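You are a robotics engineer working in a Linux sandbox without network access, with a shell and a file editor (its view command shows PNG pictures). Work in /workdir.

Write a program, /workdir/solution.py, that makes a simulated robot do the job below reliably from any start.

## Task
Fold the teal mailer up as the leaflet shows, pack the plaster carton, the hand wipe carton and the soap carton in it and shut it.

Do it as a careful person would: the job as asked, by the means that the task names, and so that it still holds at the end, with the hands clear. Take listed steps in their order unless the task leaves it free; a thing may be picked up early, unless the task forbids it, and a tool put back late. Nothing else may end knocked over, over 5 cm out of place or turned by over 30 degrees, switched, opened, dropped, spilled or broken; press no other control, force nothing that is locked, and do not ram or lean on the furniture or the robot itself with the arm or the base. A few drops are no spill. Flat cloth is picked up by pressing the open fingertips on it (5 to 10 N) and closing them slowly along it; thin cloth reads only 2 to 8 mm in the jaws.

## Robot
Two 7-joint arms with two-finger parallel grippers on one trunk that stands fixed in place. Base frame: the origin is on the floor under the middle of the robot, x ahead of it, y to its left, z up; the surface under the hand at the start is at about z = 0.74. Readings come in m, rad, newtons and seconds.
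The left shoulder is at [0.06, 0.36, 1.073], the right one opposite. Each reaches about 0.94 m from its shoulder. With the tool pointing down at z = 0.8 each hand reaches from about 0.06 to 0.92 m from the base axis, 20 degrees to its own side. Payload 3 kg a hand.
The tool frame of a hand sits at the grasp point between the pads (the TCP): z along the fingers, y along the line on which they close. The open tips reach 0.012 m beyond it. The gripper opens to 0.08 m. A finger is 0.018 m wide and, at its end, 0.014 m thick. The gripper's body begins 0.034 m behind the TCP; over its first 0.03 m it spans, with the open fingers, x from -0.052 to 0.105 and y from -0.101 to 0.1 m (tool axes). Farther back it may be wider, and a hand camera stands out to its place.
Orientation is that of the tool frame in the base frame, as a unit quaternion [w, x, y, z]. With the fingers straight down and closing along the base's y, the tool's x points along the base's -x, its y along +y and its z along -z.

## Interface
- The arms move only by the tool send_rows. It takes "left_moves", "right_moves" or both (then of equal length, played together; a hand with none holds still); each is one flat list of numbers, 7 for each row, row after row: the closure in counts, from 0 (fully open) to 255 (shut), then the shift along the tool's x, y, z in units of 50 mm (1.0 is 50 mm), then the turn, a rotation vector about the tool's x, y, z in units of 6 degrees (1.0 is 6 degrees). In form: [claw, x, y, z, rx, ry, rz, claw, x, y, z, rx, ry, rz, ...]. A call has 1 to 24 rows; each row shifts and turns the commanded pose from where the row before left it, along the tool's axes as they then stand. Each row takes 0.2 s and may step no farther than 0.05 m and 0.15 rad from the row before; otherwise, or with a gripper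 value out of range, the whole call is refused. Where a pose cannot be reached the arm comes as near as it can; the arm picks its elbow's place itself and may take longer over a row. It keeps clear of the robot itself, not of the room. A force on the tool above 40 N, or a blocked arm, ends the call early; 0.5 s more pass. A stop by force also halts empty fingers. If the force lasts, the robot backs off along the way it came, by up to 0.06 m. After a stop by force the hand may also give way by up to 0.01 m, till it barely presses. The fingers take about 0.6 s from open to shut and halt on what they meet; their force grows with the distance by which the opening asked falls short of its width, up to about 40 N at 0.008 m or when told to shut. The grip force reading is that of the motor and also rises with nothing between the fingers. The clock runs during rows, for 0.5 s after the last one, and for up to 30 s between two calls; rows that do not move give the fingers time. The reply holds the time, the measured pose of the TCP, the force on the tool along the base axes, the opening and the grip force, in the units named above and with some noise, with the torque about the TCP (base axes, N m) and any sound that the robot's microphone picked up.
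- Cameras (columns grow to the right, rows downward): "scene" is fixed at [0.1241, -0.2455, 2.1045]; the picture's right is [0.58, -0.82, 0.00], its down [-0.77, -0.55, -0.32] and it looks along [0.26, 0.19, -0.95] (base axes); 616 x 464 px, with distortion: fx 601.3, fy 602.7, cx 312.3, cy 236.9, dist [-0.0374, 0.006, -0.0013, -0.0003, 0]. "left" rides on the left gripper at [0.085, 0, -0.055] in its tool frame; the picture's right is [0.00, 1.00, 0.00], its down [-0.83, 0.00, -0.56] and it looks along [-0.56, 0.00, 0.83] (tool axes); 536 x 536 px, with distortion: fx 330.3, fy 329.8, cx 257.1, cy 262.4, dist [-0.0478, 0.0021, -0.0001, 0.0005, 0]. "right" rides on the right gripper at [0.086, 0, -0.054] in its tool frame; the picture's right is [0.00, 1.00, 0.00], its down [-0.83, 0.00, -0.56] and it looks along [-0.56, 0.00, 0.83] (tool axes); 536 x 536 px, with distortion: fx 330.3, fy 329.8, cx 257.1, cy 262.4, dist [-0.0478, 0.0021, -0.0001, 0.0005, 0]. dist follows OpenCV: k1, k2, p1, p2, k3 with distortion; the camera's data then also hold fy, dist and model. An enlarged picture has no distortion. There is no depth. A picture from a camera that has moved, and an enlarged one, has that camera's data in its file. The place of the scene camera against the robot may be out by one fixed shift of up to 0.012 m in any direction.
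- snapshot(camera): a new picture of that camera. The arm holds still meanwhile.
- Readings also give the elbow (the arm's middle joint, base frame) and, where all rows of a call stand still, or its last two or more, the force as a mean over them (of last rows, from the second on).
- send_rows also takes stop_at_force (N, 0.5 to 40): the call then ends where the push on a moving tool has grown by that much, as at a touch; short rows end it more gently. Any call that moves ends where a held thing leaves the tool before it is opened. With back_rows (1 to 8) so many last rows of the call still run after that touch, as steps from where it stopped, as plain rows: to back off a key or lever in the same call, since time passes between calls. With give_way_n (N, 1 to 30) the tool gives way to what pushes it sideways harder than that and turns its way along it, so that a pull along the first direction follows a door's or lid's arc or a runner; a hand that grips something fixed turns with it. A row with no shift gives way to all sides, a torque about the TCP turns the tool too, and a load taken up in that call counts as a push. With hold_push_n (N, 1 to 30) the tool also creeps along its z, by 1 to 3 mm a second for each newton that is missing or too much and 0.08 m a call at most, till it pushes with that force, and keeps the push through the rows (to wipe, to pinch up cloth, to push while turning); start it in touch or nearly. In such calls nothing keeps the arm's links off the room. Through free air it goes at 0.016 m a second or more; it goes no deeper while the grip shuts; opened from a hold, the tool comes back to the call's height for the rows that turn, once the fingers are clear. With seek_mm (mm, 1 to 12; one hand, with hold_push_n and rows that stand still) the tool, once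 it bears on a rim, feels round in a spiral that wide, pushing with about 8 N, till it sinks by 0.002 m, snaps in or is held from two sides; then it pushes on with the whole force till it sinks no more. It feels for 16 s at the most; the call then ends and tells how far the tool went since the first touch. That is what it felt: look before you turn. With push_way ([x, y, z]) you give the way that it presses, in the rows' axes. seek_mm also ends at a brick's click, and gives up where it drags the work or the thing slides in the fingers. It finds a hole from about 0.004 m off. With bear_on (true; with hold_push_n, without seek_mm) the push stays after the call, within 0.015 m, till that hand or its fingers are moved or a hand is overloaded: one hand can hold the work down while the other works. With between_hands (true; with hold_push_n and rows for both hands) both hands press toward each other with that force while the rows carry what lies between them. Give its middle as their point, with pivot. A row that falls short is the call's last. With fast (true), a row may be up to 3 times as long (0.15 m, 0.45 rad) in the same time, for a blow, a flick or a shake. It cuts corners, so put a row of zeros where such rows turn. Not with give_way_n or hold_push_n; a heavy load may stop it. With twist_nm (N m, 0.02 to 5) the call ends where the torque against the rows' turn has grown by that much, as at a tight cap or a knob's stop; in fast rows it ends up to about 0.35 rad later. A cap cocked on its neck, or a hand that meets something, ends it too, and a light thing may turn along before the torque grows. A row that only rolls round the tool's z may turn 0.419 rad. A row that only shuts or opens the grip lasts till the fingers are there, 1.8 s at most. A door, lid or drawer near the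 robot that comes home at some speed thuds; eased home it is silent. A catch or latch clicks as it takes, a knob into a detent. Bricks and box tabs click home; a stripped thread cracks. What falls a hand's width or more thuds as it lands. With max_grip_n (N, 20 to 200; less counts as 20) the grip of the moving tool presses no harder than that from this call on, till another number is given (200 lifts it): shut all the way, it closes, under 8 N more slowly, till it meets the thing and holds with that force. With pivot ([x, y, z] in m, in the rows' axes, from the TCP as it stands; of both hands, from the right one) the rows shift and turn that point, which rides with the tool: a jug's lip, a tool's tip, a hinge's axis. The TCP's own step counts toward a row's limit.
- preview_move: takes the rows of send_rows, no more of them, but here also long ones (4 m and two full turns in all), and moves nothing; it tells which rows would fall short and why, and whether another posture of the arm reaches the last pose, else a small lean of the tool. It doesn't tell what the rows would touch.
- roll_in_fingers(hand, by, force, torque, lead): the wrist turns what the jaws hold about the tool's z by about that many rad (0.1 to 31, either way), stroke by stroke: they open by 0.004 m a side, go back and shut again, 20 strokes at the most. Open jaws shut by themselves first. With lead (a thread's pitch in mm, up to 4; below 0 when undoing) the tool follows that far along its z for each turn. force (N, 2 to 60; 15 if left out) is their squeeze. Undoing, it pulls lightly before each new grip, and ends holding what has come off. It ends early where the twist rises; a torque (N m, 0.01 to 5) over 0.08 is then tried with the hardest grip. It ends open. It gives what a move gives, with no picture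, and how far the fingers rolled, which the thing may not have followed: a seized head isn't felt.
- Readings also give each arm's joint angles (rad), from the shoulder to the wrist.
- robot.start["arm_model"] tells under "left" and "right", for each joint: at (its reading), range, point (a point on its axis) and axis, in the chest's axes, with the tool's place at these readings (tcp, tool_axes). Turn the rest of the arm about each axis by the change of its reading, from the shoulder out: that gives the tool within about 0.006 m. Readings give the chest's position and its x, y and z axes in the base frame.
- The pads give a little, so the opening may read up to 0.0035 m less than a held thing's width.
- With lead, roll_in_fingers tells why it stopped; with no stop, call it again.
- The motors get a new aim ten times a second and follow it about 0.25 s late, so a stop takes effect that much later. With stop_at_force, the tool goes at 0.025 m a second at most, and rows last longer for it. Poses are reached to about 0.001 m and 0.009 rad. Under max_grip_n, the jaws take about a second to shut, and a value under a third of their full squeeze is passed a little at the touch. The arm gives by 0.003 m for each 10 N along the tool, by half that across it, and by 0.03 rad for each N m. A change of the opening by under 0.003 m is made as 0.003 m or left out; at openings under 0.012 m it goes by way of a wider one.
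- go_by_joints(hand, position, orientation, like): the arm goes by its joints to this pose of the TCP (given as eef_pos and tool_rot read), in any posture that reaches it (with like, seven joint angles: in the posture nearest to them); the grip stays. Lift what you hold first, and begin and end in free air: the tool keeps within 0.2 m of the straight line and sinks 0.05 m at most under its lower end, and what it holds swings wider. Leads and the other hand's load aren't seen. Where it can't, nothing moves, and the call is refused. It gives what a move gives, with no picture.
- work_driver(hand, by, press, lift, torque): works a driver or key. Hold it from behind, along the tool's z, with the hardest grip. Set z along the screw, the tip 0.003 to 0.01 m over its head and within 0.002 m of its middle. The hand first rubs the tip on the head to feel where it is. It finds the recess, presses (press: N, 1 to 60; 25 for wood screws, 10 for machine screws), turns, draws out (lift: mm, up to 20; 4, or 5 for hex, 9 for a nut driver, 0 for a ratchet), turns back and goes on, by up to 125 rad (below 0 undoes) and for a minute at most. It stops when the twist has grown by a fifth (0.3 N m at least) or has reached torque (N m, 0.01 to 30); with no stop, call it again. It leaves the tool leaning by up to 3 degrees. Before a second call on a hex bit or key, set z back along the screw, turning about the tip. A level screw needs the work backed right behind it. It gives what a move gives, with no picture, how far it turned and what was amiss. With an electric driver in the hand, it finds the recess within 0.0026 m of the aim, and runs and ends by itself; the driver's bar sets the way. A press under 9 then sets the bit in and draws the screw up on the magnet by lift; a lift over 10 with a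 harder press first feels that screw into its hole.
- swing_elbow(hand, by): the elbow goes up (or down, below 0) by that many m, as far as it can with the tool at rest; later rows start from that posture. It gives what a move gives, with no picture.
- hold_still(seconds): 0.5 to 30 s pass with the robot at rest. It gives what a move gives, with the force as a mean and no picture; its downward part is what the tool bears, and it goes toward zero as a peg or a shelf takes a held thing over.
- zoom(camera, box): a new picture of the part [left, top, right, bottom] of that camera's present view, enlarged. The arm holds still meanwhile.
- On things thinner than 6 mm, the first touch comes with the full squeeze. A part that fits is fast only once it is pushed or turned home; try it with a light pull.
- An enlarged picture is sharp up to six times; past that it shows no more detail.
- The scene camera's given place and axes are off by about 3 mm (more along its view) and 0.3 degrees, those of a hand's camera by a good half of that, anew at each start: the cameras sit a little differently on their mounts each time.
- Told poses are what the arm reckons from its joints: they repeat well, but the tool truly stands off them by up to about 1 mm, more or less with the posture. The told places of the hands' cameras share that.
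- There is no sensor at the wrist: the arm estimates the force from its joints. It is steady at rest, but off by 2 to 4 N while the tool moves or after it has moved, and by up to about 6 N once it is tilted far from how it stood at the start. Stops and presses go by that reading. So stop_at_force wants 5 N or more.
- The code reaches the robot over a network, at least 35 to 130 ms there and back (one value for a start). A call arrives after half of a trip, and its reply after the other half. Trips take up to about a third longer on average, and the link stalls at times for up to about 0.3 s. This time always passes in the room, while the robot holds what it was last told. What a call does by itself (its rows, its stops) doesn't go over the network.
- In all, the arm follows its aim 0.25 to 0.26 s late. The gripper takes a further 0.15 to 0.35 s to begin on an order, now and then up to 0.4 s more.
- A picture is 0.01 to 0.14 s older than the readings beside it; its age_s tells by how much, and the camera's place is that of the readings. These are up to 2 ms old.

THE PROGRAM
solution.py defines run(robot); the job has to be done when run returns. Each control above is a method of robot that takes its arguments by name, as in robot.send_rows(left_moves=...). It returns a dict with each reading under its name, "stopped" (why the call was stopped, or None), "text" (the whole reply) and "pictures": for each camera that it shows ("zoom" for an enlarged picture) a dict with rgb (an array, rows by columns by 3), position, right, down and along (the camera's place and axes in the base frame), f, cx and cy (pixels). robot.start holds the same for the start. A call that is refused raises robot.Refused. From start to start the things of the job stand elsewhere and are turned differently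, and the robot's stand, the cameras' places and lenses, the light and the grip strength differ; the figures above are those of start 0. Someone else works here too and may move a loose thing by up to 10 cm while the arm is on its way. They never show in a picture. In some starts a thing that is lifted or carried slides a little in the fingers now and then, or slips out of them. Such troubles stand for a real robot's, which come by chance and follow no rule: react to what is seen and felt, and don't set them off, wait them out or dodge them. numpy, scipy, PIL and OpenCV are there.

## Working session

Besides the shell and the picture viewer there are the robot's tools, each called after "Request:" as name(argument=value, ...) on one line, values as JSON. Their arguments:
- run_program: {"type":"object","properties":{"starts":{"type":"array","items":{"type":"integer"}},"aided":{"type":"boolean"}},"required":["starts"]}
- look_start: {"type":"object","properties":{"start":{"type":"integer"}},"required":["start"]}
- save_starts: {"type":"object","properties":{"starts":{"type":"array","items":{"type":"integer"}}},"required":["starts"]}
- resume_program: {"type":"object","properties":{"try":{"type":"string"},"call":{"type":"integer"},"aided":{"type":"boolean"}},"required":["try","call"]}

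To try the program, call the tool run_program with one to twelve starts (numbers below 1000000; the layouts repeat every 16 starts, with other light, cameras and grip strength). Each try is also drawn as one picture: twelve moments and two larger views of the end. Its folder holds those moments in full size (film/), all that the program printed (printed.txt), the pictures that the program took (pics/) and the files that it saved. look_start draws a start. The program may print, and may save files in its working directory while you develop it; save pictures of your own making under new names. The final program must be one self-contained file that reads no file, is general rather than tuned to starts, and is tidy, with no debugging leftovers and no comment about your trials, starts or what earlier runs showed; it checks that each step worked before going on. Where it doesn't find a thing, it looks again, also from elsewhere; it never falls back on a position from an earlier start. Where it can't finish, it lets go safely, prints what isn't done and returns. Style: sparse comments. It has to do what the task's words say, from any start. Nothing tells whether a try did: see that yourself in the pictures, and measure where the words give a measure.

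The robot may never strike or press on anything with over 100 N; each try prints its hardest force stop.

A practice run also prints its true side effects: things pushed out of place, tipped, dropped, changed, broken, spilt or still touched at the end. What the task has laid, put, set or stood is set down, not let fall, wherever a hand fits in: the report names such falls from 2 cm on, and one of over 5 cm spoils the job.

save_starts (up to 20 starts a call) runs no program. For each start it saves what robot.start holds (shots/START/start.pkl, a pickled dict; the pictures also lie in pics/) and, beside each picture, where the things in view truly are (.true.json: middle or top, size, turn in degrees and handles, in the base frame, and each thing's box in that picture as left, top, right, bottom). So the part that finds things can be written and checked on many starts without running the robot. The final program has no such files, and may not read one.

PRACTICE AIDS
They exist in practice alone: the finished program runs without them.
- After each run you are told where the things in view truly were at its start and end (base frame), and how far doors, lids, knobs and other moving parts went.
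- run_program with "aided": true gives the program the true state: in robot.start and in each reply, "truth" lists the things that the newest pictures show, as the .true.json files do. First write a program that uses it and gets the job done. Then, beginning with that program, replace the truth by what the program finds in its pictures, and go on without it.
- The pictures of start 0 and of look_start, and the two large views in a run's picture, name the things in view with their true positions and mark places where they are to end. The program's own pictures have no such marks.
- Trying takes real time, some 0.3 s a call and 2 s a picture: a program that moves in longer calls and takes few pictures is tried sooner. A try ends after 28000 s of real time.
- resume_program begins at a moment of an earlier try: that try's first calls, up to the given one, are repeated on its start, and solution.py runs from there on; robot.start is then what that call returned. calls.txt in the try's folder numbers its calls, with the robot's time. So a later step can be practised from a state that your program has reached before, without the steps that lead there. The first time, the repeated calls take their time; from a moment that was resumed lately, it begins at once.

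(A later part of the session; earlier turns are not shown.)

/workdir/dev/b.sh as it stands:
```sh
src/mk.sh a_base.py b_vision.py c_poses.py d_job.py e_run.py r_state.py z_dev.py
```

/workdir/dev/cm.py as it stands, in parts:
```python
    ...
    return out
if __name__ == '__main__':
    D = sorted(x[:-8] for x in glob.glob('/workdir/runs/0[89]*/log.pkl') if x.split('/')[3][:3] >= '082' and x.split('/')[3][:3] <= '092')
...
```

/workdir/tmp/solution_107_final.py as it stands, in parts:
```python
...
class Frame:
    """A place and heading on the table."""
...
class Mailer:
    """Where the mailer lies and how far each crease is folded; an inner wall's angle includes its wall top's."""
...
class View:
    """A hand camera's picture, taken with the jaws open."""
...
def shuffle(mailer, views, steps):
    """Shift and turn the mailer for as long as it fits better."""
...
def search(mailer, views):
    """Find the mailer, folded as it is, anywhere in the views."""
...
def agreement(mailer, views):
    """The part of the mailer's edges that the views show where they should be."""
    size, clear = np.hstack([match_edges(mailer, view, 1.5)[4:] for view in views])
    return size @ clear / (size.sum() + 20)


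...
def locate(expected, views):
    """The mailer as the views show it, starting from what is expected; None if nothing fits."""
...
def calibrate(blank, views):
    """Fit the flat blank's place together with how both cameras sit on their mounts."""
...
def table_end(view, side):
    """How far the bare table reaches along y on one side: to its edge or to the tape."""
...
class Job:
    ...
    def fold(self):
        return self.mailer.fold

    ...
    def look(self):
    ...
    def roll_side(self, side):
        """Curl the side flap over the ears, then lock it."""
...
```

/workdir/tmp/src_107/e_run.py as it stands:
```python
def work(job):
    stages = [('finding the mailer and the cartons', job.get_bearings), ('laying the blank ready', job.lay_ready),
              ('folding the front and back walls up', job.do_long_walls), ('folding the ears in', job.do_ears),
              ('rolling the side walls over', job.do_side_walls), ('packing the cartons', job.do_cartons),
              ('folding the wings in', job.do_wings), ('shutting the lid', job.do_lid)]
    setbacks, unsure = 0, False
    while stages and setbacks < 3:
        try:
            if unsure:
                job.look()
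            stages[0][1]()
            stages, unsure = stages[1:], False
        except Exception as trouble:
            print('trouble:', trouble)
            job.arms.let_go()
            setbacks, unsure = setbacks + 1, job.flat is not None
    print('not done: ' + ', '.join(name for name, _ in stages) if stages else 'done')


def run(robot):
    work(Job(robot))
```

```bash
cd /workdir; cat src/r_state.py src/z_dev.py; cat dev/res.py | head -40; cat runs/107_start10005/printed.txt
```

```text
RESUME = {'mounts': {'left': [-0.016763297286196393, -1.7007515848998311, -6.383746765995934, -0.09168943707995554, 0.006867811971166874, -0.21771005644621805], 'right': [-0.2949268860473674, -1.8819923382686181, -2.357472617143423, -0.21233877690649897, 0.10123457178496571, -0.0944605512152456]}, 'span': [-478.0, 316.0], 'cartons': {'soap carton': [407.7335032963616, 228.86676479722775, 110.53505454458038], 'plaster carton': [389.82202932464116, -418.85782421399716, 0.15302426811005196], 'hand wipe carton': [689.7131087402905, -374.66202916552186, 179.79798471155425]}, 'prior': [655.0264421853366, 26.483354119663446, 84.89637189990009, {'front': -1.0363592637196215, 'back': -1.2643499967000027, 'lid': 1.7788078124532296, 'tuck': -0.4033129555195081, ('front ear', 1): -1.3964938404321272, ('back ear', 1): -0.3270936763407607, ('wing', 1): 0.4760211342935063, ('outer', 1): -1.7704659483480891, ('inner', 1): 2.811757762018714, ('front ear', -1): -1.0959581651169548, ('back ear', -1): -0.141793008036684, ('wing', -1): 0.2127701094702027, ('outer', -1): -1.686921928823586, ('inner', -1): 2.5219839126987162}], 'n': 55}
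import pickle, time
np.set_printoptions(precision=1, suppress=True, linewidth=220)
TN = {'front wall': 'front', 'back wall': 'back', 'lid': 'lid', 'tuck flap': 'tuck'}
for _s, _n in ((1, 'right'), (-1, 'left')):
    for _a, _b in (('front ear', 'front ear'), ('back ear', 'back ear'), ('lid wing', 'wing'), ('outer wall', 'outer'), ('wall top', 'top'), ('inner wall', 'inner')): TN[_n + ' ' + _a] = (_b, _s)
CURL = {}
def short(n): return n[0].upper() if isinstance(n, str) else 'lr'[n[1] > 0] + ''.join(w[0] for w in n[0].split())
def true_state(truth, old):
    T = {t['name'].replace('teal mailer ', ''): t for t in truth}
    if 'teal mailer' not in T: return None
    PIV = {'left outer wall': (-100.7, 0), 'right outer wall': (100.7, 0), 'front wall': (0, -59), 'back wall': (0, 59)}
    FL = {'left wall top': (-158.7, 0), 'right wall top': (158.7, 0), 'left inner wall': (-165.6, 0), 'right inner wall': (165.6, 0), 'lid': (0, 117), 'tuck flap': (0, 231.6)}
    A = [(0, 0)]; B = [T['teal mailer']['centre'][:2]]
    for n, v in {**PIV, **FL}.items():
        if n in T and (n in PIV or T[n]['pivot'][2] < 0.7425): A.append(v); B.append(T[n]['pivot'][:2])
    A = np.array(A); B = 1000 * np.array(B); a = A - A.mean(0); c = B - B.mean(0)
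    y = np.degrees(np.arctan2((a[:, 0] * c[:, 1] - a[:, 1] * c[:, 0]).sum(), (a * c).sum())) if len(A) > 2 else T['teal mailer']['yaw']
    m = Mailer(Frame(*(B.mean(0) - rz(y)[:2, :2] @ A.mean(0)), y), {**old.fold, **{TN[n]: t['now'] for n, t in T.items() if n in TN and 'top' not in n and 'inner' not in n}})
    for s, n in ((1, 'right'), (-1, 'left')):
        for k in ('wall top', 'inner wall'): CURL[n, k] = T[n + ' ' + k]['now'] if n + ' ' + k in T else CURL.get((n, k), old.fold['inner', s] / 2)
        m.fold['inner', s] = CURL[n, 'wall top'] + CURL[n, 'inner wall']
    m.tilt = T['teal mailer']['tilt']; m.seen = [TN[n] for n in T if n in TN and 'top' not in n]; return m
class Spy:
    """Logs pictures, truth and moves."""
    def __init__(s, robot): s.r = robot; s.start = robot.start; s.shots = []; s.log = open('moves.txt', 'w'); s.job = None; s.n = 0; s.old = {}; s.clock = 0
    def __getattr__(s, k):
        if k == 'Refused': return s.r.Refused
        def f(**kw):
            r = getattr(s.r, k)(**kw); s.n += 1; s.clock = r.get('clock', s.clock)
            if k == 'snapshot':
                p = dict(r['pictures'][kw['camera']]); s.shots.append(dict(n=s.n, cam=kw['camera'], pic=p, truth=r.get('truth') or [])); return r
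            import sys; fr = sys._getframe(1)
            while fr.f_code.co_name in ('call', 'send', 'move', 'hop', 'dwell', 'pinch', 'press', 'reach'): fr = fr.f_back
            o = '%d t%.0f %s:%d' % (s.n, s.clock, fr.f_code.co_name, fr.f_lineno); B = s.job.box
            for h in HANDS:
                if h + '_moves' in kw or k != 'send_rows' or r[h + '_eef_pos'][2] < 0.9:
                    p = 1000 * np.array(r[h + '_eef_pos']) - TABLE
                    o += ' %s%s e%.1f F%s o%.0f' % (h[0], B.local(p).round().astype(int), np.linalg.norm(p - (sys._getframe(2).f_locals['ways'][h][-1] if h + '_moves' in kw else s.job.arms.told[h])[0]), (np.array(r[h + '_contact_force']) @ B.axes).round().astype(int), 1000 * r[h + '_opening'])
            m = true_state(r.get('truth') or [], s.job.mailer)
            if m:
                new = {n: m.fold[n] for n in m.seen if abs(m.fold[n] - s.old.get(n, 0)) >= 1.5}; s.old.update(new)
                o += ' ' + ' '.join('%s=%.0f' % (short(n), v) for n, v in new.items()) + ' M%s %.0f t%d' % (B.local(m.frame.origin)[:2].round().astype(int), wrap(m.frame.yaw - B.yaw), m.tilt)
            for ln in r['text'].split('\n'):
                if ln.strip() and not ln.startswith(('clock', 'left_', 'right_', 'chest', 'left joints', 'right joints', 'stopped', 'stops so far')): o += ' | ' + ln[:140]
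            if r['stopped']: o += ' STOP ' + r['stopped'][:90]
            print(o, file=s.log, flush=True); return r
        return f
USE_TRUTH = False
def run(robot):
    spy = Spy(robot); job = spy.job = Job(spy); looks = []; last = {}; out = open('looks.txt', 'w'); G = globals(); real = G.get('locate')
    def loc(mailer, views):
        shots = spy.shots[-len(views):]; t = true_state(sum((s['truth'] for s in shots), []), mailer); t0 = time.time()
        m = real(mailer, views) if real else None
        looks.append(dict(shots=[s['n'] for s in shots], prior=(*mailer.frame.origin[:2], mailer.frame.yaw, dict(mailer.fold)), mounts=job.mounts, span=job.span, cartons={n: (*f.origin[:2], f.yaw) for n, f in job.cartons.items()}, found=m and (*m.frame.origin[:2], m.frame.yaw, dict(m.fold)), true=t and (*t.frame.origin[:2], t.frame.yaw, t.fold, t.seen, t.tilt)))
        b = t if USE_TRUTH else m or mailer
        o = 'look@%d t%.0f (%.0f %.0f %.1f) ' % (spy.n, spy.clock, *b.frame.origin[:2], b.frame.yaw) + ' '.join('%s=%.0f' % (short(n), b.fold[n]) for n in b.fold if abs(b.fold[n] - last.get(n, 0)) > 3); last.update(b.fold)
        if m: o += ' q%.2f %.0fs' % (agreement(m, views), time.time() - t0)
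        if m and t: o += ' ERR %s %.1f ' % (t.frame.local(m.frame.origin)[:2], wrap(m.frame.yaw - t.frame.yaw)) + ' '.join('%s%+.0f' % (short(n), m.fold[n] - t.fold[n]) for n in t.seen if abs(m.fold[n] - t.fold[n]) > 5)
        print(o + ('' if m or not real else ' LOST'), file=out, flush=True)
        return Mailer(t.frame, t.fold) if USE_TRUTH else m
    G['locate'] = loc
    try:
        if robot.start['clock'] > 1:
            st = RESUME; spy.n = st['n']; job.mounts, job.span = {h: np.array(v) for h, v in st['mounts'].items()}, st['span']; job.cartons = {n: Frame(*v) for n, v in st['cartons'].items()}; job.mailer = Mailer(Frame(*st['prior'][:3]), st['prior'][3]); G.get('EXP') or job.look()
            skip = job.get_bearings = lambda: None; mid = np.clip(np.mean(job.span), -110, 0); job.flat, job.facing = Frame(510, mid - 50, -20), Frame(530, mid, -90); F = job.fold
            if F['tuck'] > 10 or F['front'] > 10: job.lay_ready = skip
            if F['back ear', 1] > 40 or F['front ear', 1] > 40: job.do_long_walls = skip
            if F['outer', 1] > 20: job.do_ears = skip
            if F['wing', 1] > 40: job.do_side_walls = job.do_cartons = skip
            if F['wing', -1] > 80: job.do_wings = skip
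        if G.get('EXP'): return EXP(job, spy)
        work(job)
    except (GiveUp, Snag) as e: print('GAVE UP', repr(e)); job.arms.let_go()
    finally:
        pickle.dump(dict(shots=spy.shots, looks=looks), open('log.pkl', 'wb'))
"""res.py RUN CALL: write src/r_state.py for resuming at the look that ends at CALL."""
import sys, pickle
run, call = sys.argv[1], int(sys.argv[2])
looks = pickle.load(open('/workdir/runs/%s/log.pkl' % run, 'rb'))['looks']
l = [l for l in looks if l['shots'][-1] <= call][-1]
best = l.get('found') or l['true']
st = dict(mounts={h: [float(x) for x in v] for h, v in l['mounts'].items()}, span=[float(s) for s in l['span']], cartons={n: [float(x) for x in v] for n, v in l['cartons'].items()},
          prior=[float(x) for x in best[:3]] + [{k: float(v) for k, v in best[3].items()}], n=call)
open('/workdir/src/r_state.py', 'w').write('RESUME = ' + repr(st) + '\n'); print(l['shots'], st['prior'][:3])
trouble: locking the left side wall
trouble: locking the left side wall
trouble: locking the left side wall
not done: rolling the side walls over, packing the cartons, folding the wings in, shutting the lid
```

```bash
cd /workdir; cat src/c_poses.py | sed -n 1,140p; ls runs | tail -40 | tr '\n' ' '; sed -n 1,200p runs/105_start8005/printed.txt | cut -c1-260 | grep -n -i "click\|lock\|limit" | head -30
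```

```text
# Fingers are held a little askew wherever they press, so that they touch with one corner.
PLUMB = upright(-90)
HOLDING = rz(8) @ ry(5) @ rx(-31) @ upright(90)
BACKING = rz(4) @ ry(2) @ rx(-28) @ upright(90)
LEADING_CORNER = TIP * [-1, 1, 1]


def corner(frame, point, axes, toward=(0, 0, -1)):
    """The pose that puts at point the corner of the shut fingertips that reaches farthest along toward."""
    signs = np.append(np.sign(np.array(toward) @ axes[:, :2] + 1e-9), 1)
    return frame.pose(point - axes @ (signs * TIP), axes)


def pusher(crease, y, z, lean=0):
    """Shut fingers outside a flap, their leading corner at y, z. The flap lies along -y of crease."""
    axes = rz(-4) @ ry(-2) @ rx(lean - 2) @ PLUMB
    return crease.pose((0, y, z) - axes @ LEADING_CORNER, axes)


def on_face(crease, angle, radius, lean):
    return pusher(crease, -radius * cos(angle) - 1.5 * sin(angle), 1.5 + radius * sin(angle) - 1.5 * cos(angle), lean)


def behind_flap(crease, length, angle, lap=12):
    """Leaning fingers that carry a flap's edge while it is low and push on its face once it is steep."""
    lean = np.interp(angle, [70, 120], [28, 32])
    if angle >= 90 - lean:
        return on_face(crease, angle, length - lap, lean)
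    y = -length * cos(angle) - 1.5 * sin(angle) + lap * sin(lean)
    z = 1.5 + length * sin(angle) - 1.5 * cos(angle) - lap * cos(lean)
    return pusher(crease, y, max(z, 1.5 + 18 * sin(lean)), lean)


def on_tuck(box, hinge, slope, x, out=36, lean=0):
    """Jaws across the tuck flap, which starts at hinge (y, z) and rises at slope."""
    axes = rx(slope - 90) @ ry(lean) @ upright(180)
    return box.pose((x, hinge[0] + out * cos(slope), hinge[1] + out * sin(slope)), axes)


def on_front(box, side, angle, lift=0, out=40, aside=1):
    """Jaws across the front wall, set and leaning away from the side that is worked on."""
    axes = rx(90 - angle) @ ry(-side * 20 * aside) @ upright(90 + 90 * side)
    return box.pose((-side * (10 + 40 * aside), -59 - out * cos(angle), 1.5 + out * sin(angle) + lift), axes)


def behind_ear(box, side, wall, wall_angle, angle):
    """Shut fingers on the outer face of an ear; wall is -1 for the front and 1 for the back, under the wing."""
    early = np.interp(angle, [30, 110], [1, 0]) * (wall > 0)
    axes = rx(22 + 8 * early) @ ry(side * (20 + 8 * early)) @ PLUMB if wall > 0 else ry(side * 18) @ PLUMB
    wall_angle += 6 * np.clip(angle / 30, 0, 1) * (wall_angle < 82)
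    up = np.array([0, wall * cos(wall_angle), sin(wall_angle)])
    inward, outward = np.array([0, -wall * sin(wall_angle), cos(wall_angle)]), np.array([side, 0, 0])
    along, normal = outward * cos(angle) + inward * sin(angle), inward * cos(angle) - outward * sin(angle)
    x, y, z = normal @ axes
    standoff = 1.5 + 9 * abs(x) + 15 * abs(y) + max(0, -19 * z)
    tip = np.array([side * 97.3, wall * 59, 1.5]) + 34 * up + (36 + 6 * early) * along - standoff * normal
    return box.pose(tip - TIP[2] * axes[:, 2], axes)


def astride_side(box, side, inside, z, jaws, lean=0):
    """Jaws across a side wall, the leading edge of the inner fingertip that far inside its crease."""
    offset = ry(side * lean) @ [-side * (jaws / 2 + TIP[1]), 0, -TIP[2]]
    return box.pose((side * (100.7 - inside), 0, z) - offset, ry(side * lean) @ PLUMB)


def behind_side(box, side, outer, roll, jaws):
    """The inner finger on the outside of a side flap that stands at outer and is curled by roll."""
    slope = outer + roll
    reach, lap = (62, 15) if slope < 90 else (48, 0)
    inside = min(3, roll / 3) - 61 * cos(outer) - reach * cos(slope)
    z = 61 * sin(outer) + reach * sin(slope) - lap
    return astride_side(box, side, inside, z, jaws, np.interp(slope, [90, 135], [20, 0]))


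def round_curl(box, side, outer):
    """Leaning jaws round a side flap that is curled already, the outer finger on its outer wall."""
    return astride_side(box, side, 38 - 44 * cos(outer), 24.5 + 44 * sin(outer), 32, 30)


def at_wing(box, side, outside, ahead, jaws=46, slope=90):
    """Level jaws pointing in from the side, the front fingertip outside the wing's crease and ahead of the lid."""
    up, forward = np.array([0, cos(slope), sin(slope)]), np.array([0, -sin(slope), cos(slope)])
    place = np.array([side * (89.5 + outside + TIP[2]), 61.6, 59.4]) + 66 * up + (ahead - jaws / 2) * forward
    return box.pose(place, tool((-side, 0, 0), up))


def behind_lid(box, slope, tuck, gap=0):
    """Shut fingers on the foot of the tuck flap: pushing there bears the box down, so that it does not slide."""
    y, z = tuck_spot(slope, tuck, 15, gap + 9 * abs(sin(slope + tuck - 152)))
    return box.pose((0, y, z) - TIP[2] * BACKING[:, 2], BACKING)


def tuck_spot(slope, tuck, radius, gap=0):
    """The y and z of a point off the outside of the tuck flap, with the lid at slope."""
    way, gap = slope + tuck, gap + 1.5
    return np.array([60 + 114.6 * cos(slope) + radius * cos(way) + gap * sin(way),
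                     59.5 + 114.6 * sin(slope) + radius * sin(way) - gap * cos(way)])


def steering_spot(slope, tuck, radius, gap=0):
    """Where the inner corner of the front fingertip is when that fingertip touches the tuck flap."""
    return tuck_spot(slope, tuck, radius, gap + max(0, 14 * sin(208 - slope - tuck)))


def over_lid(box, spot, jaws, finger=-1, lean=28):
    """Open jaws leaning to the front, the inner corner of the front (-1) or the rear (1) fingertip at spot."""
    along, across = np.array([0, sin(lean), -cos(lean)]), np.array([0, cos(lean), sin(lean)])
    return box.pose((0, *spot) - finger * jaws / 2 * across - TIP[2] * along, rz(3) @ tool(along, (-1, 0, 0)))


def in_nook(blank, pair, side, gap, z, turn=45):
    """Shut fingers, set slantwise, in one of two opposite nooks of the flat blank between an ear and a side flap."""
    x, y = np.array([153, 56.5]) + TIP[:2].sum() * cos(45) + gap
    lean = ry(-2.5 * side) @ rx(-1.5 * side * pair)
    return blank.pose((side * x, -side * pair * y, z), lean @ upright(turn))


def nook_sides(blank, pair):
    return dict(zip(HANDS, sorted(SIDES, key=lambda side: -in_nook(blank, pair, side, 0, 0)[0][1])))


def from_shoulder(hand, point):
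    return np.hypot(point[0] - 60, point[1] - 360 * HANDS[hand])


def strain(blank, pair):
    """How far a pair of nooks lies outside the ring that upright hands reach well."""
    return sum(max(0, abs(from_shoulder(hand, in_nook(blank, pair, side, 8, 0)[0]) - 530) - 240)
               for hand, side in nook_sides(blank, pair).items())


def plan_drags(blank, goal):
    """Lists of places to drag the blank along, within the wrists' range, and the nooks that keep the arms apart."""
    drags, hub = [], goal.sub(0, 55).origin
    while len(drags) < 4:
        want = wrap(goal.yaw - blank.yaw)
        lines = {pair: (blank.yaw - 23 * pair) % 180 for pair in SIDES}
        turns = {pair: np.clip(want, max(-80, 23 - line), min(80, 161 - line))
                 for pair, line in lines.items() if 16 < line < 164}
        pair = min(turns, key=lambda pair: abs(want - turns[pair]) + 8 * strain(blank, pair))
102_start7009 102_start7011 102_start7012 102_start7013 103_start7007 104_start7007 105_start8000 105_start8002 105_start8004 105_start8006 105_start8007 105_start8008 105_start8010 105_start8012 105_start8013 105_start8015 106_start9001 106_start9002 106_start9003 106_start9004 106_start9005 106_start9006 106_start9007 106_start9008 106_start9009 106_start9010 106_start9011 106_start9012 107_start10000 107_start10001 107_start10003 107_start10005 107_start10006 107_start10007 107_start10008 107_start10011 107_start10012 107_start10013 107_start10014 107_start10015 sed: can't read runs/105_start8005/printed.txt: No such file or directory
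```

```bash
cd /workdir; for d in runs/10[0-5]_* runs/09[5-9]_*; do [ -f $d/moves.txt ] && grep -i "click" $d/moves.txt | sed "s|^|$d |" | awk '{o=$1" "$2" "$4; for(i=5;i<=NF;i++) if($i=="|"){for(j=i;j<=NF;j++) o=o" "$j; break}; print o}' | cut -c6-140; done | head -130; grep -n "lock_side" runs/105_start8000/moves.txt | cut -c1-200
```

```text
102_start7001 239 lock_side:1280 | heard: click, click
102_start7001 273 lock_side:1279 | heard: click, click
102_start7003 203 lock_side:1279 | heard: click, click
102_start7003 238 lock_side:1279 | heard: click, click
102_start7006 229 lock_side:1280 | heard: click, click
102_start7006 263 lock_side:1279 | heard: click, click
102_start7009 226 lock_side:1279 | heard: click, click
102_start7009 261 lock_side:1279 | heard: click, click
102_start7011 224 lock_side:1279 | heard: click, click
102_start7011 259 lock_side:1279 | heard: click, click
102_start7013 220 lock_side:1279 | heard: click, click
102_start7013 255 lock_side:1279 | heard: click, click
105_start8000 213 lock_side:1290 | heard: click, click
105_start8000 248 lock_side:1290 | heard: click, click
105_start8002 212 lock_side:1291 | heard: click, click
105_start8002 246 lock_side:1290 | heard: click, click
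105_start8004 212 lock_side:1291 | heard: click, click
105_start8004 246 lock_side:1290 | heard: click, click
105_start8006 256 lock_side:1291 | heard: click, click
105_start8006 290 lock_side:1290 | heard: click, click
105_start8007 214 lock_side:1291 | heard: click, click
105_start8007 248 lock_side:1290 | heard: click, click
105_start8008 217 lock_side:1290 | heard: click, click
105_start8008 252 lock_side:1290 | heard: click, click
105_start8010 236 lock_side:1291 | heard: click, click
105_start8010 270 lock_side:1290 | heard: click, click
105_start8012 219 lock_side:1290 | heard: click, click
105_start8012 254 lock_side:1290 | heard: click, click
105_start8013 247 lock_side:1291 | heard: click, click
105_start8013 281 lock_side:1290 | heard: click, click
105_start8015 224 lock_side:1291 | heard: click, click
105_start8015 258 lock_side:1290 | heard: click, click
173:209 t445 lock_side:1284 r[86 -4 38] e1.5 F[-3  0  2] o46
174:210 t446 lock_side:1285 r[87 -3 32] e1.7 F[-2  0  3] o46
175:211 t448 lock_side:1286 r[99 -3 33] e3.1 F[-5 -1  3] o9
176:212 t450 lock_side:1289 r[99 -3 33] e4.0 F[-4  0  3] o9
177:213 t452 lock_side:1290 r[98 -3 32] e11.6 F[ 1 -5 25] o9 | heard: click, click
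178:214 t454 lock_side:1291 r[98 -3 26] e7.0 F[ 0 -2 15] o26
179:215 t455 lock_side:1300 r[ 99  -3 120] e1.6 F[-1 -1  0] o26
204:244 t510 lock_side:1284 l[-87  -6  36] e1.8 F[0 1 2] o46 r[ 49 -59  40] e1.3 F[-1  0  3] o2
205:245 t512 lock_side:1285 l[-87  -6  31] e1.7 F[1 1 3] o46 r[ 49 -59  40] e1.4 F[-1  0  3] o2
206:246 t514 lock_side:1286 l[-100   -6   31] e2.3 F[0 2 6] o9 r[ 49 -59  40] e1.2 F[ 0 -1  2] o3
207:247 t515 lock_side:1289 l[-100   -6   31] e2.8 F[1 1 7] o9 r[ 49 -59  40] e1.2 F[0 1 2] o3
208:248 t518 lock_side:1290 l[-100   -5   30] e9.6 F[-4 -2 25] o9 r[ 49 -59  40] e1.2 F[1 1 4] o3 | heard: click, click
209:249 t520 lock_side:1291 l[-99  -5  26] e7.1 F[-3  1 19] o26 r[ 49 -59  40] e1.3 F[-1  0  2] o3
210:250 t521 lock_side:1300 l[-100   -5  118] e1.8 F[-1 -1  2] o26 r[ 49 -59  40] e1.2 F[ 0 -1  3] o2
```

```bash
cd /workdir; sh dev/b.sh; for d in runs/107_* runs/106_*; do echo -n "$d: "; grep snapshot $d/calls.txt | awk '{printf "%s ", $1}' | python3 -c "
import sys
a=list(map(int,sys.stdin.read().split()));print([b-c for c,b in zip(a,a[1:]) if b-c>24])"; done
```

```text
runs/107_start10000: []
runs/107_start10001: []
runs/107_start10003: [31]
runs/107_start10005: [55, 62, 47, 50, 52, 49, 53, 60, 49]
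runs/107_start10006: [31]
runs/107_start10007: [35]
runs/107_start10008: []
runs/107_start10011: []
runs/107_start10012: []
runs/107_start10013: []
runs/107_start10014: []
runs/107_start10015: [49, 50]
runs/106_start9001: []
runs/106_start9002: []
runs/106_start9003: []
runs/106_start9004: []
runs/106_start9005: [27]
runs/106_start9006: []
runs/106_start9007: []
runs/106_start9008: []
runs/106_start9009: []
runs/106_start9010: []
runs/106_start9011: []
runs/106_start9012: []
```

Request:
run_program(starts=[10005], aided=true)

```text
start 10005: the program ran to its end; ended at 836 s after 400 calls; force stops 0; side effects: none; picture: runs/108_start10005/film.png
truly, at the start (base frame, m): teal mailer middle [0.537, 0.024, 0.741], turned -98.0 degrees; plaster carton middle [0.382, -0.226, 0.748], turned -114.0 degrees; teal mailer inside top [0.541, 0.023, 0.743], turned -98.0 degrees; hand wipe carton middle [0.523, -0.311, 0.748], turned -146.0 degrees; soap carton middle [0.386, 0.25, 0.748], turned -46.0 degrees; teal mailer right inner wall middle [0.509, -0.168, 0.741], turned to 0.0 degrees (shut 90.0, open 0.0); teal mailer right wall top middle [0.514, -0.137, 0.741], turned to 0.0 degrees (shut 90.0, open 0.0); teal mailer left back ear middle [0.64, 0.134, 0.741], turned to 0.0 degrees (shut 90.0, open 0.0); teal mailer left wall top middle [0.56, 0.185, 0.741], turned to 0.0 degrees (shut 90.0, open 0.0); teal mailer left outer wall middle [0.555, 0.153, 0.741], turned to -0.0 degrees (shut 90.0, open 0.0); teal mailer left inner wall middle [0.564, 0.216, 0.741], turned to 0.0 degrees (shut 90.0, open 0.0); teal mailer right outer wall middle [0.518, -0.105, 0.741], turned to -0.0 degrees (shut 90.0, open 0.0); teal mailer right back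 ear middle [0.605, -0.111, 0.741], turned to 0.0 degrees (shut 90.0, open 0.0); teal mailer right front ear middle [0.433, -0.086, 0.741], turned to -0.0 degrees (shut 90.0, open 0.0); teal mailer left lid wing middle [0.726, 0.109, 0.741], turned to 0.0 degrees (shut 90.0, open 0.0); teal mailer left front ear middle [0.469, 0.159, 0.741], turned to -0.0 degrees (shut 90.0, open 0.0)
truly, at the end (base frame, m): teal mailer middle [0.509, -0.035, 0.741], turned -19.0 degrees; teal mailer left wall top middle [0.416, -0.002, 0.8], turned to 89.9 degrees (shut 90.0, open 0.0); teal mailer lid middle [0.509, -0.034, 0.797], turned to 91.0 degrees (shut 90.0, open 0.0); teal mailer front wall middle [0.489, -0.091, 0.77], turned to 89.3 degrees (shut 90.0, open 0.0); teal mailer tuck flap middle [0.49, -0.088, 0.77], turned to 88.5 degrees (shut 90.0, open 0.0); teal mailer back wall middle [0.528, 0.02, 0.771], turned to 91.1 degrees (shut 90.0, open 0.0); teal mailer right wall top middle [0.601, -0.067, 0.8], turned to 88.5 degrees (shut 90.0, open 0.0); teal mailer left back ear middle [0.427, 0.028, 0.769], turned to 89.5 degrees (shut 90.0, open 0.0); teal mailer left lid wing middle [0.425, -0.006, 0.776], turned to 93.0 degrees (shut 90.0, open 0.0); teal mailer left inner wall middle [0.42, -0.004, 0.771], turned to 89.4 degrees (shut 90.0, open 0.0); teal mailer left outer wall middle [0.413, -0.001, 0.771], turned to 89.5 degrees (shut 90.0, open 0.0); teal mailer right lid wing middle [0.593, -0.064, 0.776], turned to 90.9 degrees (shut 90.0, open 0.0); teal mailer right inner wall middle [0.597, -0.066, 0.771], turned to 90.8 degrees (shut 90.0, open 0.0); teal mailer right outer wall middle [0.604, -0.068, 0.771], turned to 89.5 degrees (shut 90.0, open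 0.0)
truly, parts that move: teal mailer right inner wall turns from 90 (shut) to 0 (open) degrees: 0 at the start, 0 to 110.9 on the way, 90.8 at the end; teal mailer right wall top turns from 90 (shut) to 0 (open) degrees: 0 at the start, -0.1 to 90.9 on the way, 88.5 at the end; teal mailer left back ear turns from 90 (shut) to 0 (open) degrees: 0 at the start, -0.1 to 148.4 on the way, 89.5 at the end; teal mailer left wall top turns from 90 (shut) to 0 (open) degrees: 0 at the start, -0.1 to 99.3 on the way, 89.9 at the end; teal mailer left outer wall turns from 90 (shut) to 0 (open) degrees: -0 at the start, -0 to 90.3 on the way, 89.5 at the end; teal mailer left inner wall turns from 90 (shut) to 0 (open) degrees: 0 at the start, 0 to 109.2 on the way, 89.4 at the end; teal mailer right outer wall turns from 90 (shut) to 0 (open) degrees: -0 at the start, -0 to 90.4 on the way, 89.5 at the end; teal mailer right back ear turns from 90 (shut) to 0 (open) degrees: 0 at the start, 0 to 146.5 on the way, 89.5 at the end
done
```

```bash
cd /workdir; cat dev/cmp.py | head -40; ls runs/107_start10005/pics | grep png | tr '\n' ' '; cat runs/107_start10005/pics/342_left.json; grep -n "lock_side\|roll_side" runs/108_start10005/moves.txt | cut -c1-260; cat runs/108_start10005/looks.txt | cut -c1-250
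```

```text
import sys, json, cv2, glob, importlib.util, numpy as np
from multiprocessing import Pool
def load(p):
    s = importlib.util.spec_from_file_location('m', p); m = importlib.util.module_from_spec(s); s.loader.exec_module(m); return m
O, N = load('/workdir/tmp/solution_106_final.py'), load('/workdir/solution.py')
E = [-580,-530,-530,-530,-580,-430,-480,-480,-530,-360,-430,-360,-380,-480,-480,-480]
def one(d):
    n = int(d.split('start')[1]) % 16; out = []; cnt = 0
    for f in sorted(glob.glob(d + '/pics/*.png')):
        k = int(f.split('/')[-1][:3])
        if k == 0: continue
        p = json.load(open(f[:-4] + '.json'))
        if not (p['position'][2] < 0.94 or k < 14): continue
        p['rgb'] = cv2.imread(f)[..., ::-1].copy(); v = N.View(p, 'right', np.zeros(6))
        for name in N.CARTONS:
            r = []
            for M in (O, N):
                j = M.Job.__new__(M.Job); j.span = E[n], E[n] + 800; r.append(M.find_carton(name, [v], j.on_table))
            (a, ma), (b, mb) = r
            if min(ma, mb) > 3: continue
            cnt += 1
            if a is None or b is None or np.linalg.norm(a.origin - b.origin) > 2 or abs(N.wrap(a.yaw - b.yaw, 180)) > 3:
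                out.append('%s %s z%d %s old %s %.1f new %s %.1f' % (d[-4:], f.split('/')[-1][:5], v.place[2], name[0], a and [int(x) for x in (*a.origin[:2], a.yaw % 180)], ma, b and [int(x) for x in (*b.origin[:2], b.yaw % 180)], mb))
    return cnt, out
R = Pool(6).map(one, sorted(glob.glob('/workdir/runs/10[56]_*')))
print(sum(r[0] for r in R), sum(len(r[1]) for r in R)); L = [l for r in R for l in r[1]]; open('/workdir/tmp/cmp.txt', 'w').write('\n'.join(L))
worse = [l for l in L if float(l.split()[-1]) > float(l.split(' new')[0].split()[-1]) + 0.2]; print('worse', len(worse)); print('\n'.join(worse[:25])); print('\n'.join([l for l in L if l not in worse][:14]))
000_left.png 000_right.png 000_scene.png 005_left.png 006_right.png 009_left.png 010_right.png 012_left.png 013_right.png 016_right.png 018_right.png 029_right.png 033_right.png 035_right.png 047_right.png 051_left.png 053_left.png 064_left.png 068_left.png 069_right.png 088_left.png 089_right.png 111_left.png 112_right.png 129_left.png 130_right.png 144_left.png 145_right.png 160_left.png 161_right.png 175_left.png 176_right.png 189_left.png 190_right.png 208_left.png 209_right.png 228_left.png 229_right.png 245_left.png 246_right.png 266_left.png 267_right.png 282_left.png 283_right.png 342_left.png 343_right.png 408_left.png 409_right.png 459_left.png 460_right.png 462_left.png 463_right.png 515_left.png 516_right.png 570_left.png 571_right.png 622_left.png 623_right.png 625_left.png 626_right.png 680_left.png 681_right.png 743_left.png 744_right.png 794_left.png 795_right.png {"position": [0.5192, 0.2, 1.1288], "right": [0.9849, 0.1733, -0.0068], "down": [0.1471, -0.8145, 0.5613], "along": [0.0917, -0.5538, -0.8276], "f": 330.3, "cx": 257.1, "cy": 262.4, "fy": 329.8, "dist": [-0.0478, 0.0021, -0.0001, 0.0005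, 0], "model": "radial", "age_s": 0.043}175:212 t456 roll_side:1280 r[173  -4 104] e1.8 F[-1  1  2] o0 ro=58 M[ 2 -9] 0 t1
176:213 t458 roll_side:1282 r[194  -3  96] e1.6 F[0 1 1] o46 ri=10 M[ 1 -8] 1 t1
177:214 t462 roll_side:1283 r[87 -4 79] e1.6 F[1 2 4] o46 ri=85 ro=90 rbe=90 rfe=90 M[-1 -9] -0 t1
178:215 t464 lock_side:1300 r[86 -3 39] e2.6 F[-3  1  5] o46 ri=138 T=57 B=84 M[ 1 -7] 0 t0
179:216 t465 lock_side:1301 r[86 -3 32] e1.5 F[-3  0  5] o46 ri=143 M[ 1 -6] 1 t0
180:217 t467 lock_side:1302 r[99 -3 32] e1.4 F[-3  1  2] o9 ri=180 M[ 1 -5] 0 t0
181:218 t468 lock_side:1305 r[99 -3 31] e2.4 F[-2  1  4] o9  M[ 1 -5] 0 t0
182:219 t471 lock_side:1306 r[98 -3 31] e10.6 F[ 1 -2 24] o9  M[ 1 -5] 0 t0
183:220 t473 lock_side:1307 r[98 -3 27] e7.4 F[-1 -1 18] o26 B=86 M[ 1 -4] -0 t0 | heard: click, click
184:221 t475 lock_side:1316 r[ 99  -5 120] e0.9 F[-1  0  1] o26 T=56 B=88 M[1 1] 1 t0
185:222 t477 roll_side:1287 l[-50  84 193] e1.3 F[ 0  0 -2] o60 r[ 99  -4 120] e0.8 F[-1  1  1] o26 T=47 M[1 1] 1 t0
186:223 t478 roll_side:1288 l[-50  46 247] e1.3 F[-1 -1  1] o60 r[ 99  -4 120] e0.7 F[-1  1  1] o26  M[1 1] 1 t0
206:247 t529 roll_side:1280 l[-173   -5  101] e1.7 F[-2 -1  0] o0 r[ 50 -58  42] e3.0 F[-1  1  8] o3 lo=59 M[-2  1] 0 t0
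207:248 t530 roll_side:1282 l[-195   -4   94] e1.3 F[0 0 0] o46 r[ 50 -58  42] e3.0 F[-1  0  8] o3 li=8 M[-2  1] 0 t0
208:249 t534 roll_side:1283 l[-88  -4  76] e1.3 F[-2 -1  1] o46 r[ 51 -58  42] e3.1 F[0 0 8] o3 li=88 lo=90 lfe=90 lbe=90 M[-2  1] -0 t0
209:250 t536 lock_side:1300 l[-87  -4  36] e0.8 F[-1  2  1] o46 r[ 51 -58  42] e3.1 F[-1  0  8] o3 li=140 M[-2  1] -0 t0
210:251 t537 lock_side:1301 l[-87  -4  30] e1.0 F[-1  2  0] o46 r[ 51 -58  42] e3.1 F[-1  0  7] o3 li=144 M[-2  1] -0 t0
211:252 t539 lock_side:1302 l[-99  -4  31] e1.2 F[-1  1  7] o9 r[ 51 -58  42] e3.2 F[1 0 8] o3 li=180 M[-1  1] -0 t0
212:253 t541 lock_side:1305 l[-99  -4  31] e2.1 F[-1  1  7] o9 r[ 51 -58  42] e3.2 F[1 0 7] o3  M[-2  1] -0 t0
213:254 t543 lock_side:1306 l[-99  -4  30] e9.8 F[-7 -4 27] o9 r[ 51 -58  42] e3.2 F[0 1 6] o3  M[-2  1] -0 t0 | heard: click, click
214:255 t546 lock_side:1307 l[-98  -3  26] e7.2 F[-1 -1 19] o26 r[ 51 -58  42] e3.1 F[0 0 7] o3  M[-2  1] -0 t0
215:256 t547 lock_side:1316 l[-100   -5  118] e2.1 F[-1 -1 -2] o26 r[ 51 -58  42] e3.1 F[0 0 7] o3  M[-2  1] 0 t0
look@56 t84 (537 23 262.1)  q0.95 3s ERR [0.6 0.3] 0.2 
look@72 t126 (505 -78 339.5)  q0.95 4s ERR [ 0.6 -0.3] 0.2 
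look@90 t160 (505 -80 339.8) T=58 q0.95 4s ERR [ 0.5 -0.3] 0.3 
look@105 t190 (504 -85 339.7) F=17 q0.95 3s ERR [ 0.6 -0.3] 0.3 
look@118 t221 (504 -84 339.7) F=86 rfe=-13 lfe=-13 q0.96 5s ERR [ 0.5 -0.3] 0.3 
look@132 t252 (505 -83 339.5) B=32 T=45 q0.94 6s ERR [ 0.6 -0.3] 0.2 
look@145 t288 (506 -84 339.1) B=73 L=-22 T=33 q0.95 4s ERR [ 1.  -0.3] 0.2 
look@157 t312 (530 -29 -89.5) B=69 ri=-2 q0.93 5s ERR [ 0.8 -0.1] 0.3 
look@174 t359 (529 -28 -89.0) rfe=86 rbe=84 q0.94 6s ERR [ 0.4 -0.3] 0.1 
look@192 t406 (529 -28 -88.9) lfe=86 lbe=85 q0.94 3s ERR [ 0.7 -0.3] 0.3 
look@207 t435 (529 -28 -88.2) ro=37 ri=7 q0.94 7s ERR [1.  0.3] -0.2 
look@227 t482 (530 -31 -87.4) B=90 T=47 rfe=90 rbe=90 ro=89 ri=180 li=-4 q0.91 5s ERR [0.8 0. ] 0.6 
look@242 t512 (533 -30 -86.8) lo=40 li=2 q0.93 5s ERR [1.2 2.1] 0.2 
look@262 t556 (535 -29 -86.5) lfe=90 lbe=90 lo=90 li=180 q0.90 3s ERR [0.7 1.7] 0.3 
look@280 t586 (535 -29 -86.6)  q0.90 2s ERR [0.7 1.7] 0.3 
look@298 t615 (535 -32 -86.3)  q0.90 2s ERR [0.7 1.8] 0.3 
look@326 t659 (535 -32 -86.3)  q0.88 1s ERR [0.5 1.9] 0.3 
look@345 t706 (537 -30 -85.3) L=-3 rw=91 q0.94 3s ERR [-0.1  2.6] 0.4 
look@365 t755 (540 -30 -85.1) lw=94 q0.94 3s ERR [0.5 2. ] 0.3 
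look@376 t777 (509 -32 -20.3) L=-8 T=47 q0.85 2s ERR [ 0.4 -0.3] -0.1 
look@384 t794 (510 -30 -20.1) L=30 q0.88 3s ERR [-0.  -0.6] 0.1 
look@400 t835 (509 -36 -19.2) L=91 T=90 q0.90 2s ERR [ 0.6 -0.6] 0.3 
```

```bash
cd /workdir; cat > dev/res2.py <<'E'
"""res2.py RUN CALL REFRUN REFCALL: state for resuming a final-format run at the look that ends at CALL."""
import sys, json, cv2, glob, pickle, importlib.util, numpy as np
def load(p):
    s = importlib.util.spec_from_file_location('m', p); m = importlib.util.module_from_spec(s); s.loader.exec_module(m); return m
def pics(run):
    F = [f for f in sorted(glob.glob('/workdir/runs/%s/pics/*.png' % run)) if not f.split('/')[-1].startswith('000')]
    calls = [int(l.split()[0]) for l in open('/workdir/runs/%s/calls.txt' % run) if 'snapshot' in l]
    assert len(F) == len(calls); out = {}
    for c, f in zip(calls, F):
        p = json.load(open(f[:-4] + '.json')); p['rgb'] = cv2.imread(f)[..., ::-1].copy(); out[c] = p, f.split('_')[-1][:-4]
    return out
def bearings(M, P):
    V = [M.View(p, h, np.zeros(6)) for p, h in list(P.values())[:6]]
    span = M.table_end(V[1], -1), M.table_end(V[0], 1)
    m = M.search(M.Mailer(M.Frame(540, -60, 0)), V[:2]); m, mounts = M.calibrate(M.shuffle(m, V, (4, 2)), V)
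    return span, mounts
if __name__ == '__main__':
    M = load('/workdir/tmp/solution_107_final.py'); run, call, ref, rc = sys.argv[1], int(sys.argv[2]), sys.argv[3], int(sys.argv[4])
    P = pics(run); span, mounts = bearings(M, P)
    l = [l for l in pickle.load(open('/workdir/runs/%s/log.pkl' % ref, 'rb'))['looks'] if l['shots'][-1] <= rc][-1]
    V = [M.View(*P[c], mounts[P[c][1]]) for c in (call - 1, call)]
    m = M.locate(M.Mailer(M.Frame(*l['found'][:3]), l['found'][3]), V)
    print(m.frame.origin, m.frame.yaw, {k: round(v) for k, v in m.fold.items()}, M.agreement(m, V)); print(mounts, l['mounts'])
    st = dict(mounts={h: [float(x) for x in v] for h, v in mounts.items()}, span=[float(s) for s in span], cartons={n: [float(x) for x in v] for n, v in l['cartons'].items()},
              prior=[float(x) for x in (*m.frame.origin[:2], m.frame.yaw)] + [{k: float(v) for k, v in m.fold.items()}], n=call)
    open('/workdir/src/r_state.py', 'w').write('RESUME = ' + repr(st) + '\n')
E
python3 dev/res2.py 107_start10005 299 108_start10005 242; cat src/mk.sh
cat > src/x_exp.py <<'E'
def EXP(job, spy):
    job.roll_side(-1); job.look()
E
src/mk.sh a_base.py b_vision.py c_poses.py d_job.py e_run.py r_state.py z_dev.py x_exp.py
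```

```text
[539.26947058 -25.20841896   0.        ] -86.6899582233413 {'front': 90, 'back': 90, 'lid': -21, 'tuck': 46, ('front ear', 1): 90, ('back ear', 1): 90, ('wing', 1): 1, ('outer', 1): 90, ('inner', 1): 180, ('front ear', -1): 103, ('back ear', -1): 103, ('wing', -1): 1, ('outer', -1): 105, ('inner', -1): 18} 0.7468168831999018
{'left': array([-0.26407297,  1.57612318,  0.36265046,  0.06072702,  0.24801867,
       -0.14543309]), 'right': array([ 1.89351828, -1.94677181, -0.58444659, -0.15994259,  0.20291563,
       -0.16288684])} {'left': array([-0.24696231,  1.49620991,  0.31111061,  0.05705614,  0.25180733,
       -0.16393022]), 'right': array([ 1.77492443, -1.79817841, -0.55504751, -0.15245979,  0.21678557,
       -0.17246761])}
#!/bin/bash
cd /workdir/src; python3 - "$@" <<'PY'
import sys
open('../solution.py', 'w').write('\n\n'.join(open(f).read().strip('\n') + '\n' for f in sys.argv[1:]))
PY
```

Request:
resume_program(try="107_start10005", call=299, aided=true)

```text
start 10005: the program ran to its end; ended at 736 s after 57 calls; force stops 5, the hardest at 40 N; side effects: none; picture: runs/109_start10005/film.png
truly, at the start (base frame, m): teal mailer middle [0.537, 0.024, 0.741], turned -98.0 degrees; plaster carton middle [0.382, -0.226, 0.748], turned -114.0 degrees; teal mailer inside top [0.541, 0.023, 0.743], turned -98.0 degrees; hand wipe carton middle [0.523, -0.311, 0.748], turned -146.0 degrees; soap carton middle [0.386, 0.25, 0.748], turned -46.0 degrees; teal mailer right inner wall middle [0.509, -0.168, 0.741], turned to 0.0 degrees (shut 90.0, open 0.0); teal mailer right wall top middle [0.514, -0.137, 0.741], turned to 0.0 degrees (shut 90.0, open 0.0); teal mailer left back ear middle [0.64, 0.134, 0.741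], turned to 0.0 degrees (shut 90.0, open 0.0); teal mailer left wall top middle [0.56, 0.185, 0.741], turned to 0.0 degrees (shut 90.0, open 0.0); teal mailer left outer wall middle [0.555, 0.153, 0.741], turned to -0.0 degrees (shut 90.0, open 0.0); teal mailer left inner wall middle [0.564, 0.216, 0.741], turned to 0.0 degrees (shut 90.0, open 0.0); teal mailer right outer wall middle [0.518, -0.105, 0.741], turned to -0.0 degrees (shut 90.0, open 0.0); teal mailer right back ear middle [0.605, -0.111, 0.741], turned to 0.0 degrees (shut 90.0, open 0.0); teal mailer right front ear middle [0.433, -0.086, 0.741], turned to -0.0 degrees (shut 90.0, open 0.0); teal mailer left lid wing middle [0.726, 0.109, 0.741], turned to 0.0 degrees (shut 90.0, open 0.0); teal mailer left front ear middle [0.469, 0.159, 0.741], turned to -0.0 degrees (shut 90.0, open 0.0)
truly, at the end (base frame, m): teal mailer middle [0.539, -0.025, 0.741], turned -87.0 degrees; plaster carton middle [0.61, -0.388, 0.748], turned 180.0 degrees; teal mailer inside top [0.543, -0.025, 0.743], turned -87.0 degrees; hand wipe carton middle [0.71, -0.313, 0.748], turned 180.0 degrees; soap carton middle [0.41, 0.278, 0.748], turned 0.0 degrees; teal mailer tuck flap middle [0.632, -0.02, 0.929], turned to 45.9 degrees (shut 90.0, open 0.0); teal mailer left lid wing middle [0.615, 0.09, 0.854], turned to 0.0 degrees (shut 90.0, open 0.0); teal mailer right lid wing middle [0.627, -0.131, 0.854], turned to 0.3 degrees (shut 90.0, open 0.0); teal mailer lid middle [0.62, -0.021, 0.853], turned to -22.1 degrees (shut 90.0, open 0.0); teal mailer right wall top middle [0.544, -0.123, 0.8], turned to 88.0 degrees (shut 90.0, open 0.0); teal mailer left wall top middle [0.534, 0.073, 0.799], turned to 93.0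 degrees (shut 90.0, open 0.0); teal mailer right outer wall middle [0.545, -0.126, 0.771], turned to 89.5 degrees (shut 90.0, open 0.0); teal mailer right inner wall middle [0.544, -0.119, 0.771], turned to 91.3 degrees (shut 90.0, open 0.0); teal mailer left outer wall middle [0.534, 0.076, 0.771], turned to 89.5 degrees (shut 90.0, open 0.0); teal mailer left inner wall middle [0.534, 0.069, 0.771], turned to 86.3 degrees (shut 90.0, open 0.0); teal mailer right front ear middle [0.512, -0.124, 0.769], turned to 89.5 degrees (shut 90.0, open 0.0)
truly, parts that move: teal mailer right inner wall turns from 90 (shut) to 0 (open) degrees: 0 at the start, 0 to 110.3 on the way, 91.3 at the end; teal mailer right wall top turns from 90 (shut) to 0 (open) degrees: 0 at the start, -0.1 to 97.5 on the way, 88 at the end; teal mailer left back ear turns from 90 (shut) to 0 (open) degrees: 0 at the start, 0 to 148.8 on the way, 89.5 at the end; teal mailer left wall top turns from 90 (shut) to 0 (open) degrees: 0 at the start, -0.1 to 99.3 on the way, 93 at the end; teal mailer left outer wall turns from 90 (shut) to 0 (open) degrees: -0 at the start, -0 to 90.5 on the way, 89.5 at the end; teal mailer left inner wall turns from 90 (shut) to 0 (open) degrees: 0 at the start, 0 to 100.3 on the way, 86.3 at the end; teal mailer right outer wall turns from 90 (shut) to 0 (open) degrees: -0 at the start, -0 to 90.4 on the way, 89.5 at the end; teal mailer right back ear turns from 90 (shut) to 0 (open) degrees: 0 at the start, 0 to 145.6 on the way, 89.5 at the end
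```

```bash
cd /workdir; python3 dev/res2.py 107_start10005 243 108_start10005 242 | head -1; src/mk.sh a_base.py b_vision.py c_poses.py d_job.py e_run.py r_state.py z_dev.py x_exp.py; sed -n 243,299p runs/107_start10005/calls.txt | awk '{printf "%s:%s ", $1,$2}'
```

```text
[537.17433656 -27.0632101    0.        ] -86.81209183990865 {'front': 90, 'back': 90, 'lid': -22, 'tuck': 46, ('front ear', 1): 90, ('back ear', 1): 90, ('wing', 1): 0, ('outer', 1): 90, ('inner', 1): 180, ('front ear', -1): 84, ('back ear', -1): 85, ('wing', -1): -1, ('outer', -1): 39, ('inner', -1): 3} 0.911106961949657
243:515.2 244:521.5 245:522.9 246:524.7 247:525.6 248:528.6 249:530.5 250:534.1 251:536.2 252:537.2 253:539.3 254:541.1 255:543.4 256:546.0 257:547.2 258:550.0 259:552.2 260:554.7 261:556.1 262:558.7 263:561.0 264:562.7 265:563.7 266:564.9 267:566.6 268:567.8 269:570.6 270:572.9 271:575.3 272:576.5 273:579.4 274:581.7 275:583.3 276:584.4 277:585.6 278:587.2 279:588.5 280:591.3 281:593.6 282:596.1 283:597.5 284:600.2 285:602.4 286:604.7 287:606.0 288:608.6 289:610.8 290:613.3 291:614.6 292:616.1 293:617.5 294:618.9 295:620.4 296:621.8 297:625.0 298:625.1 299:625.4 
```

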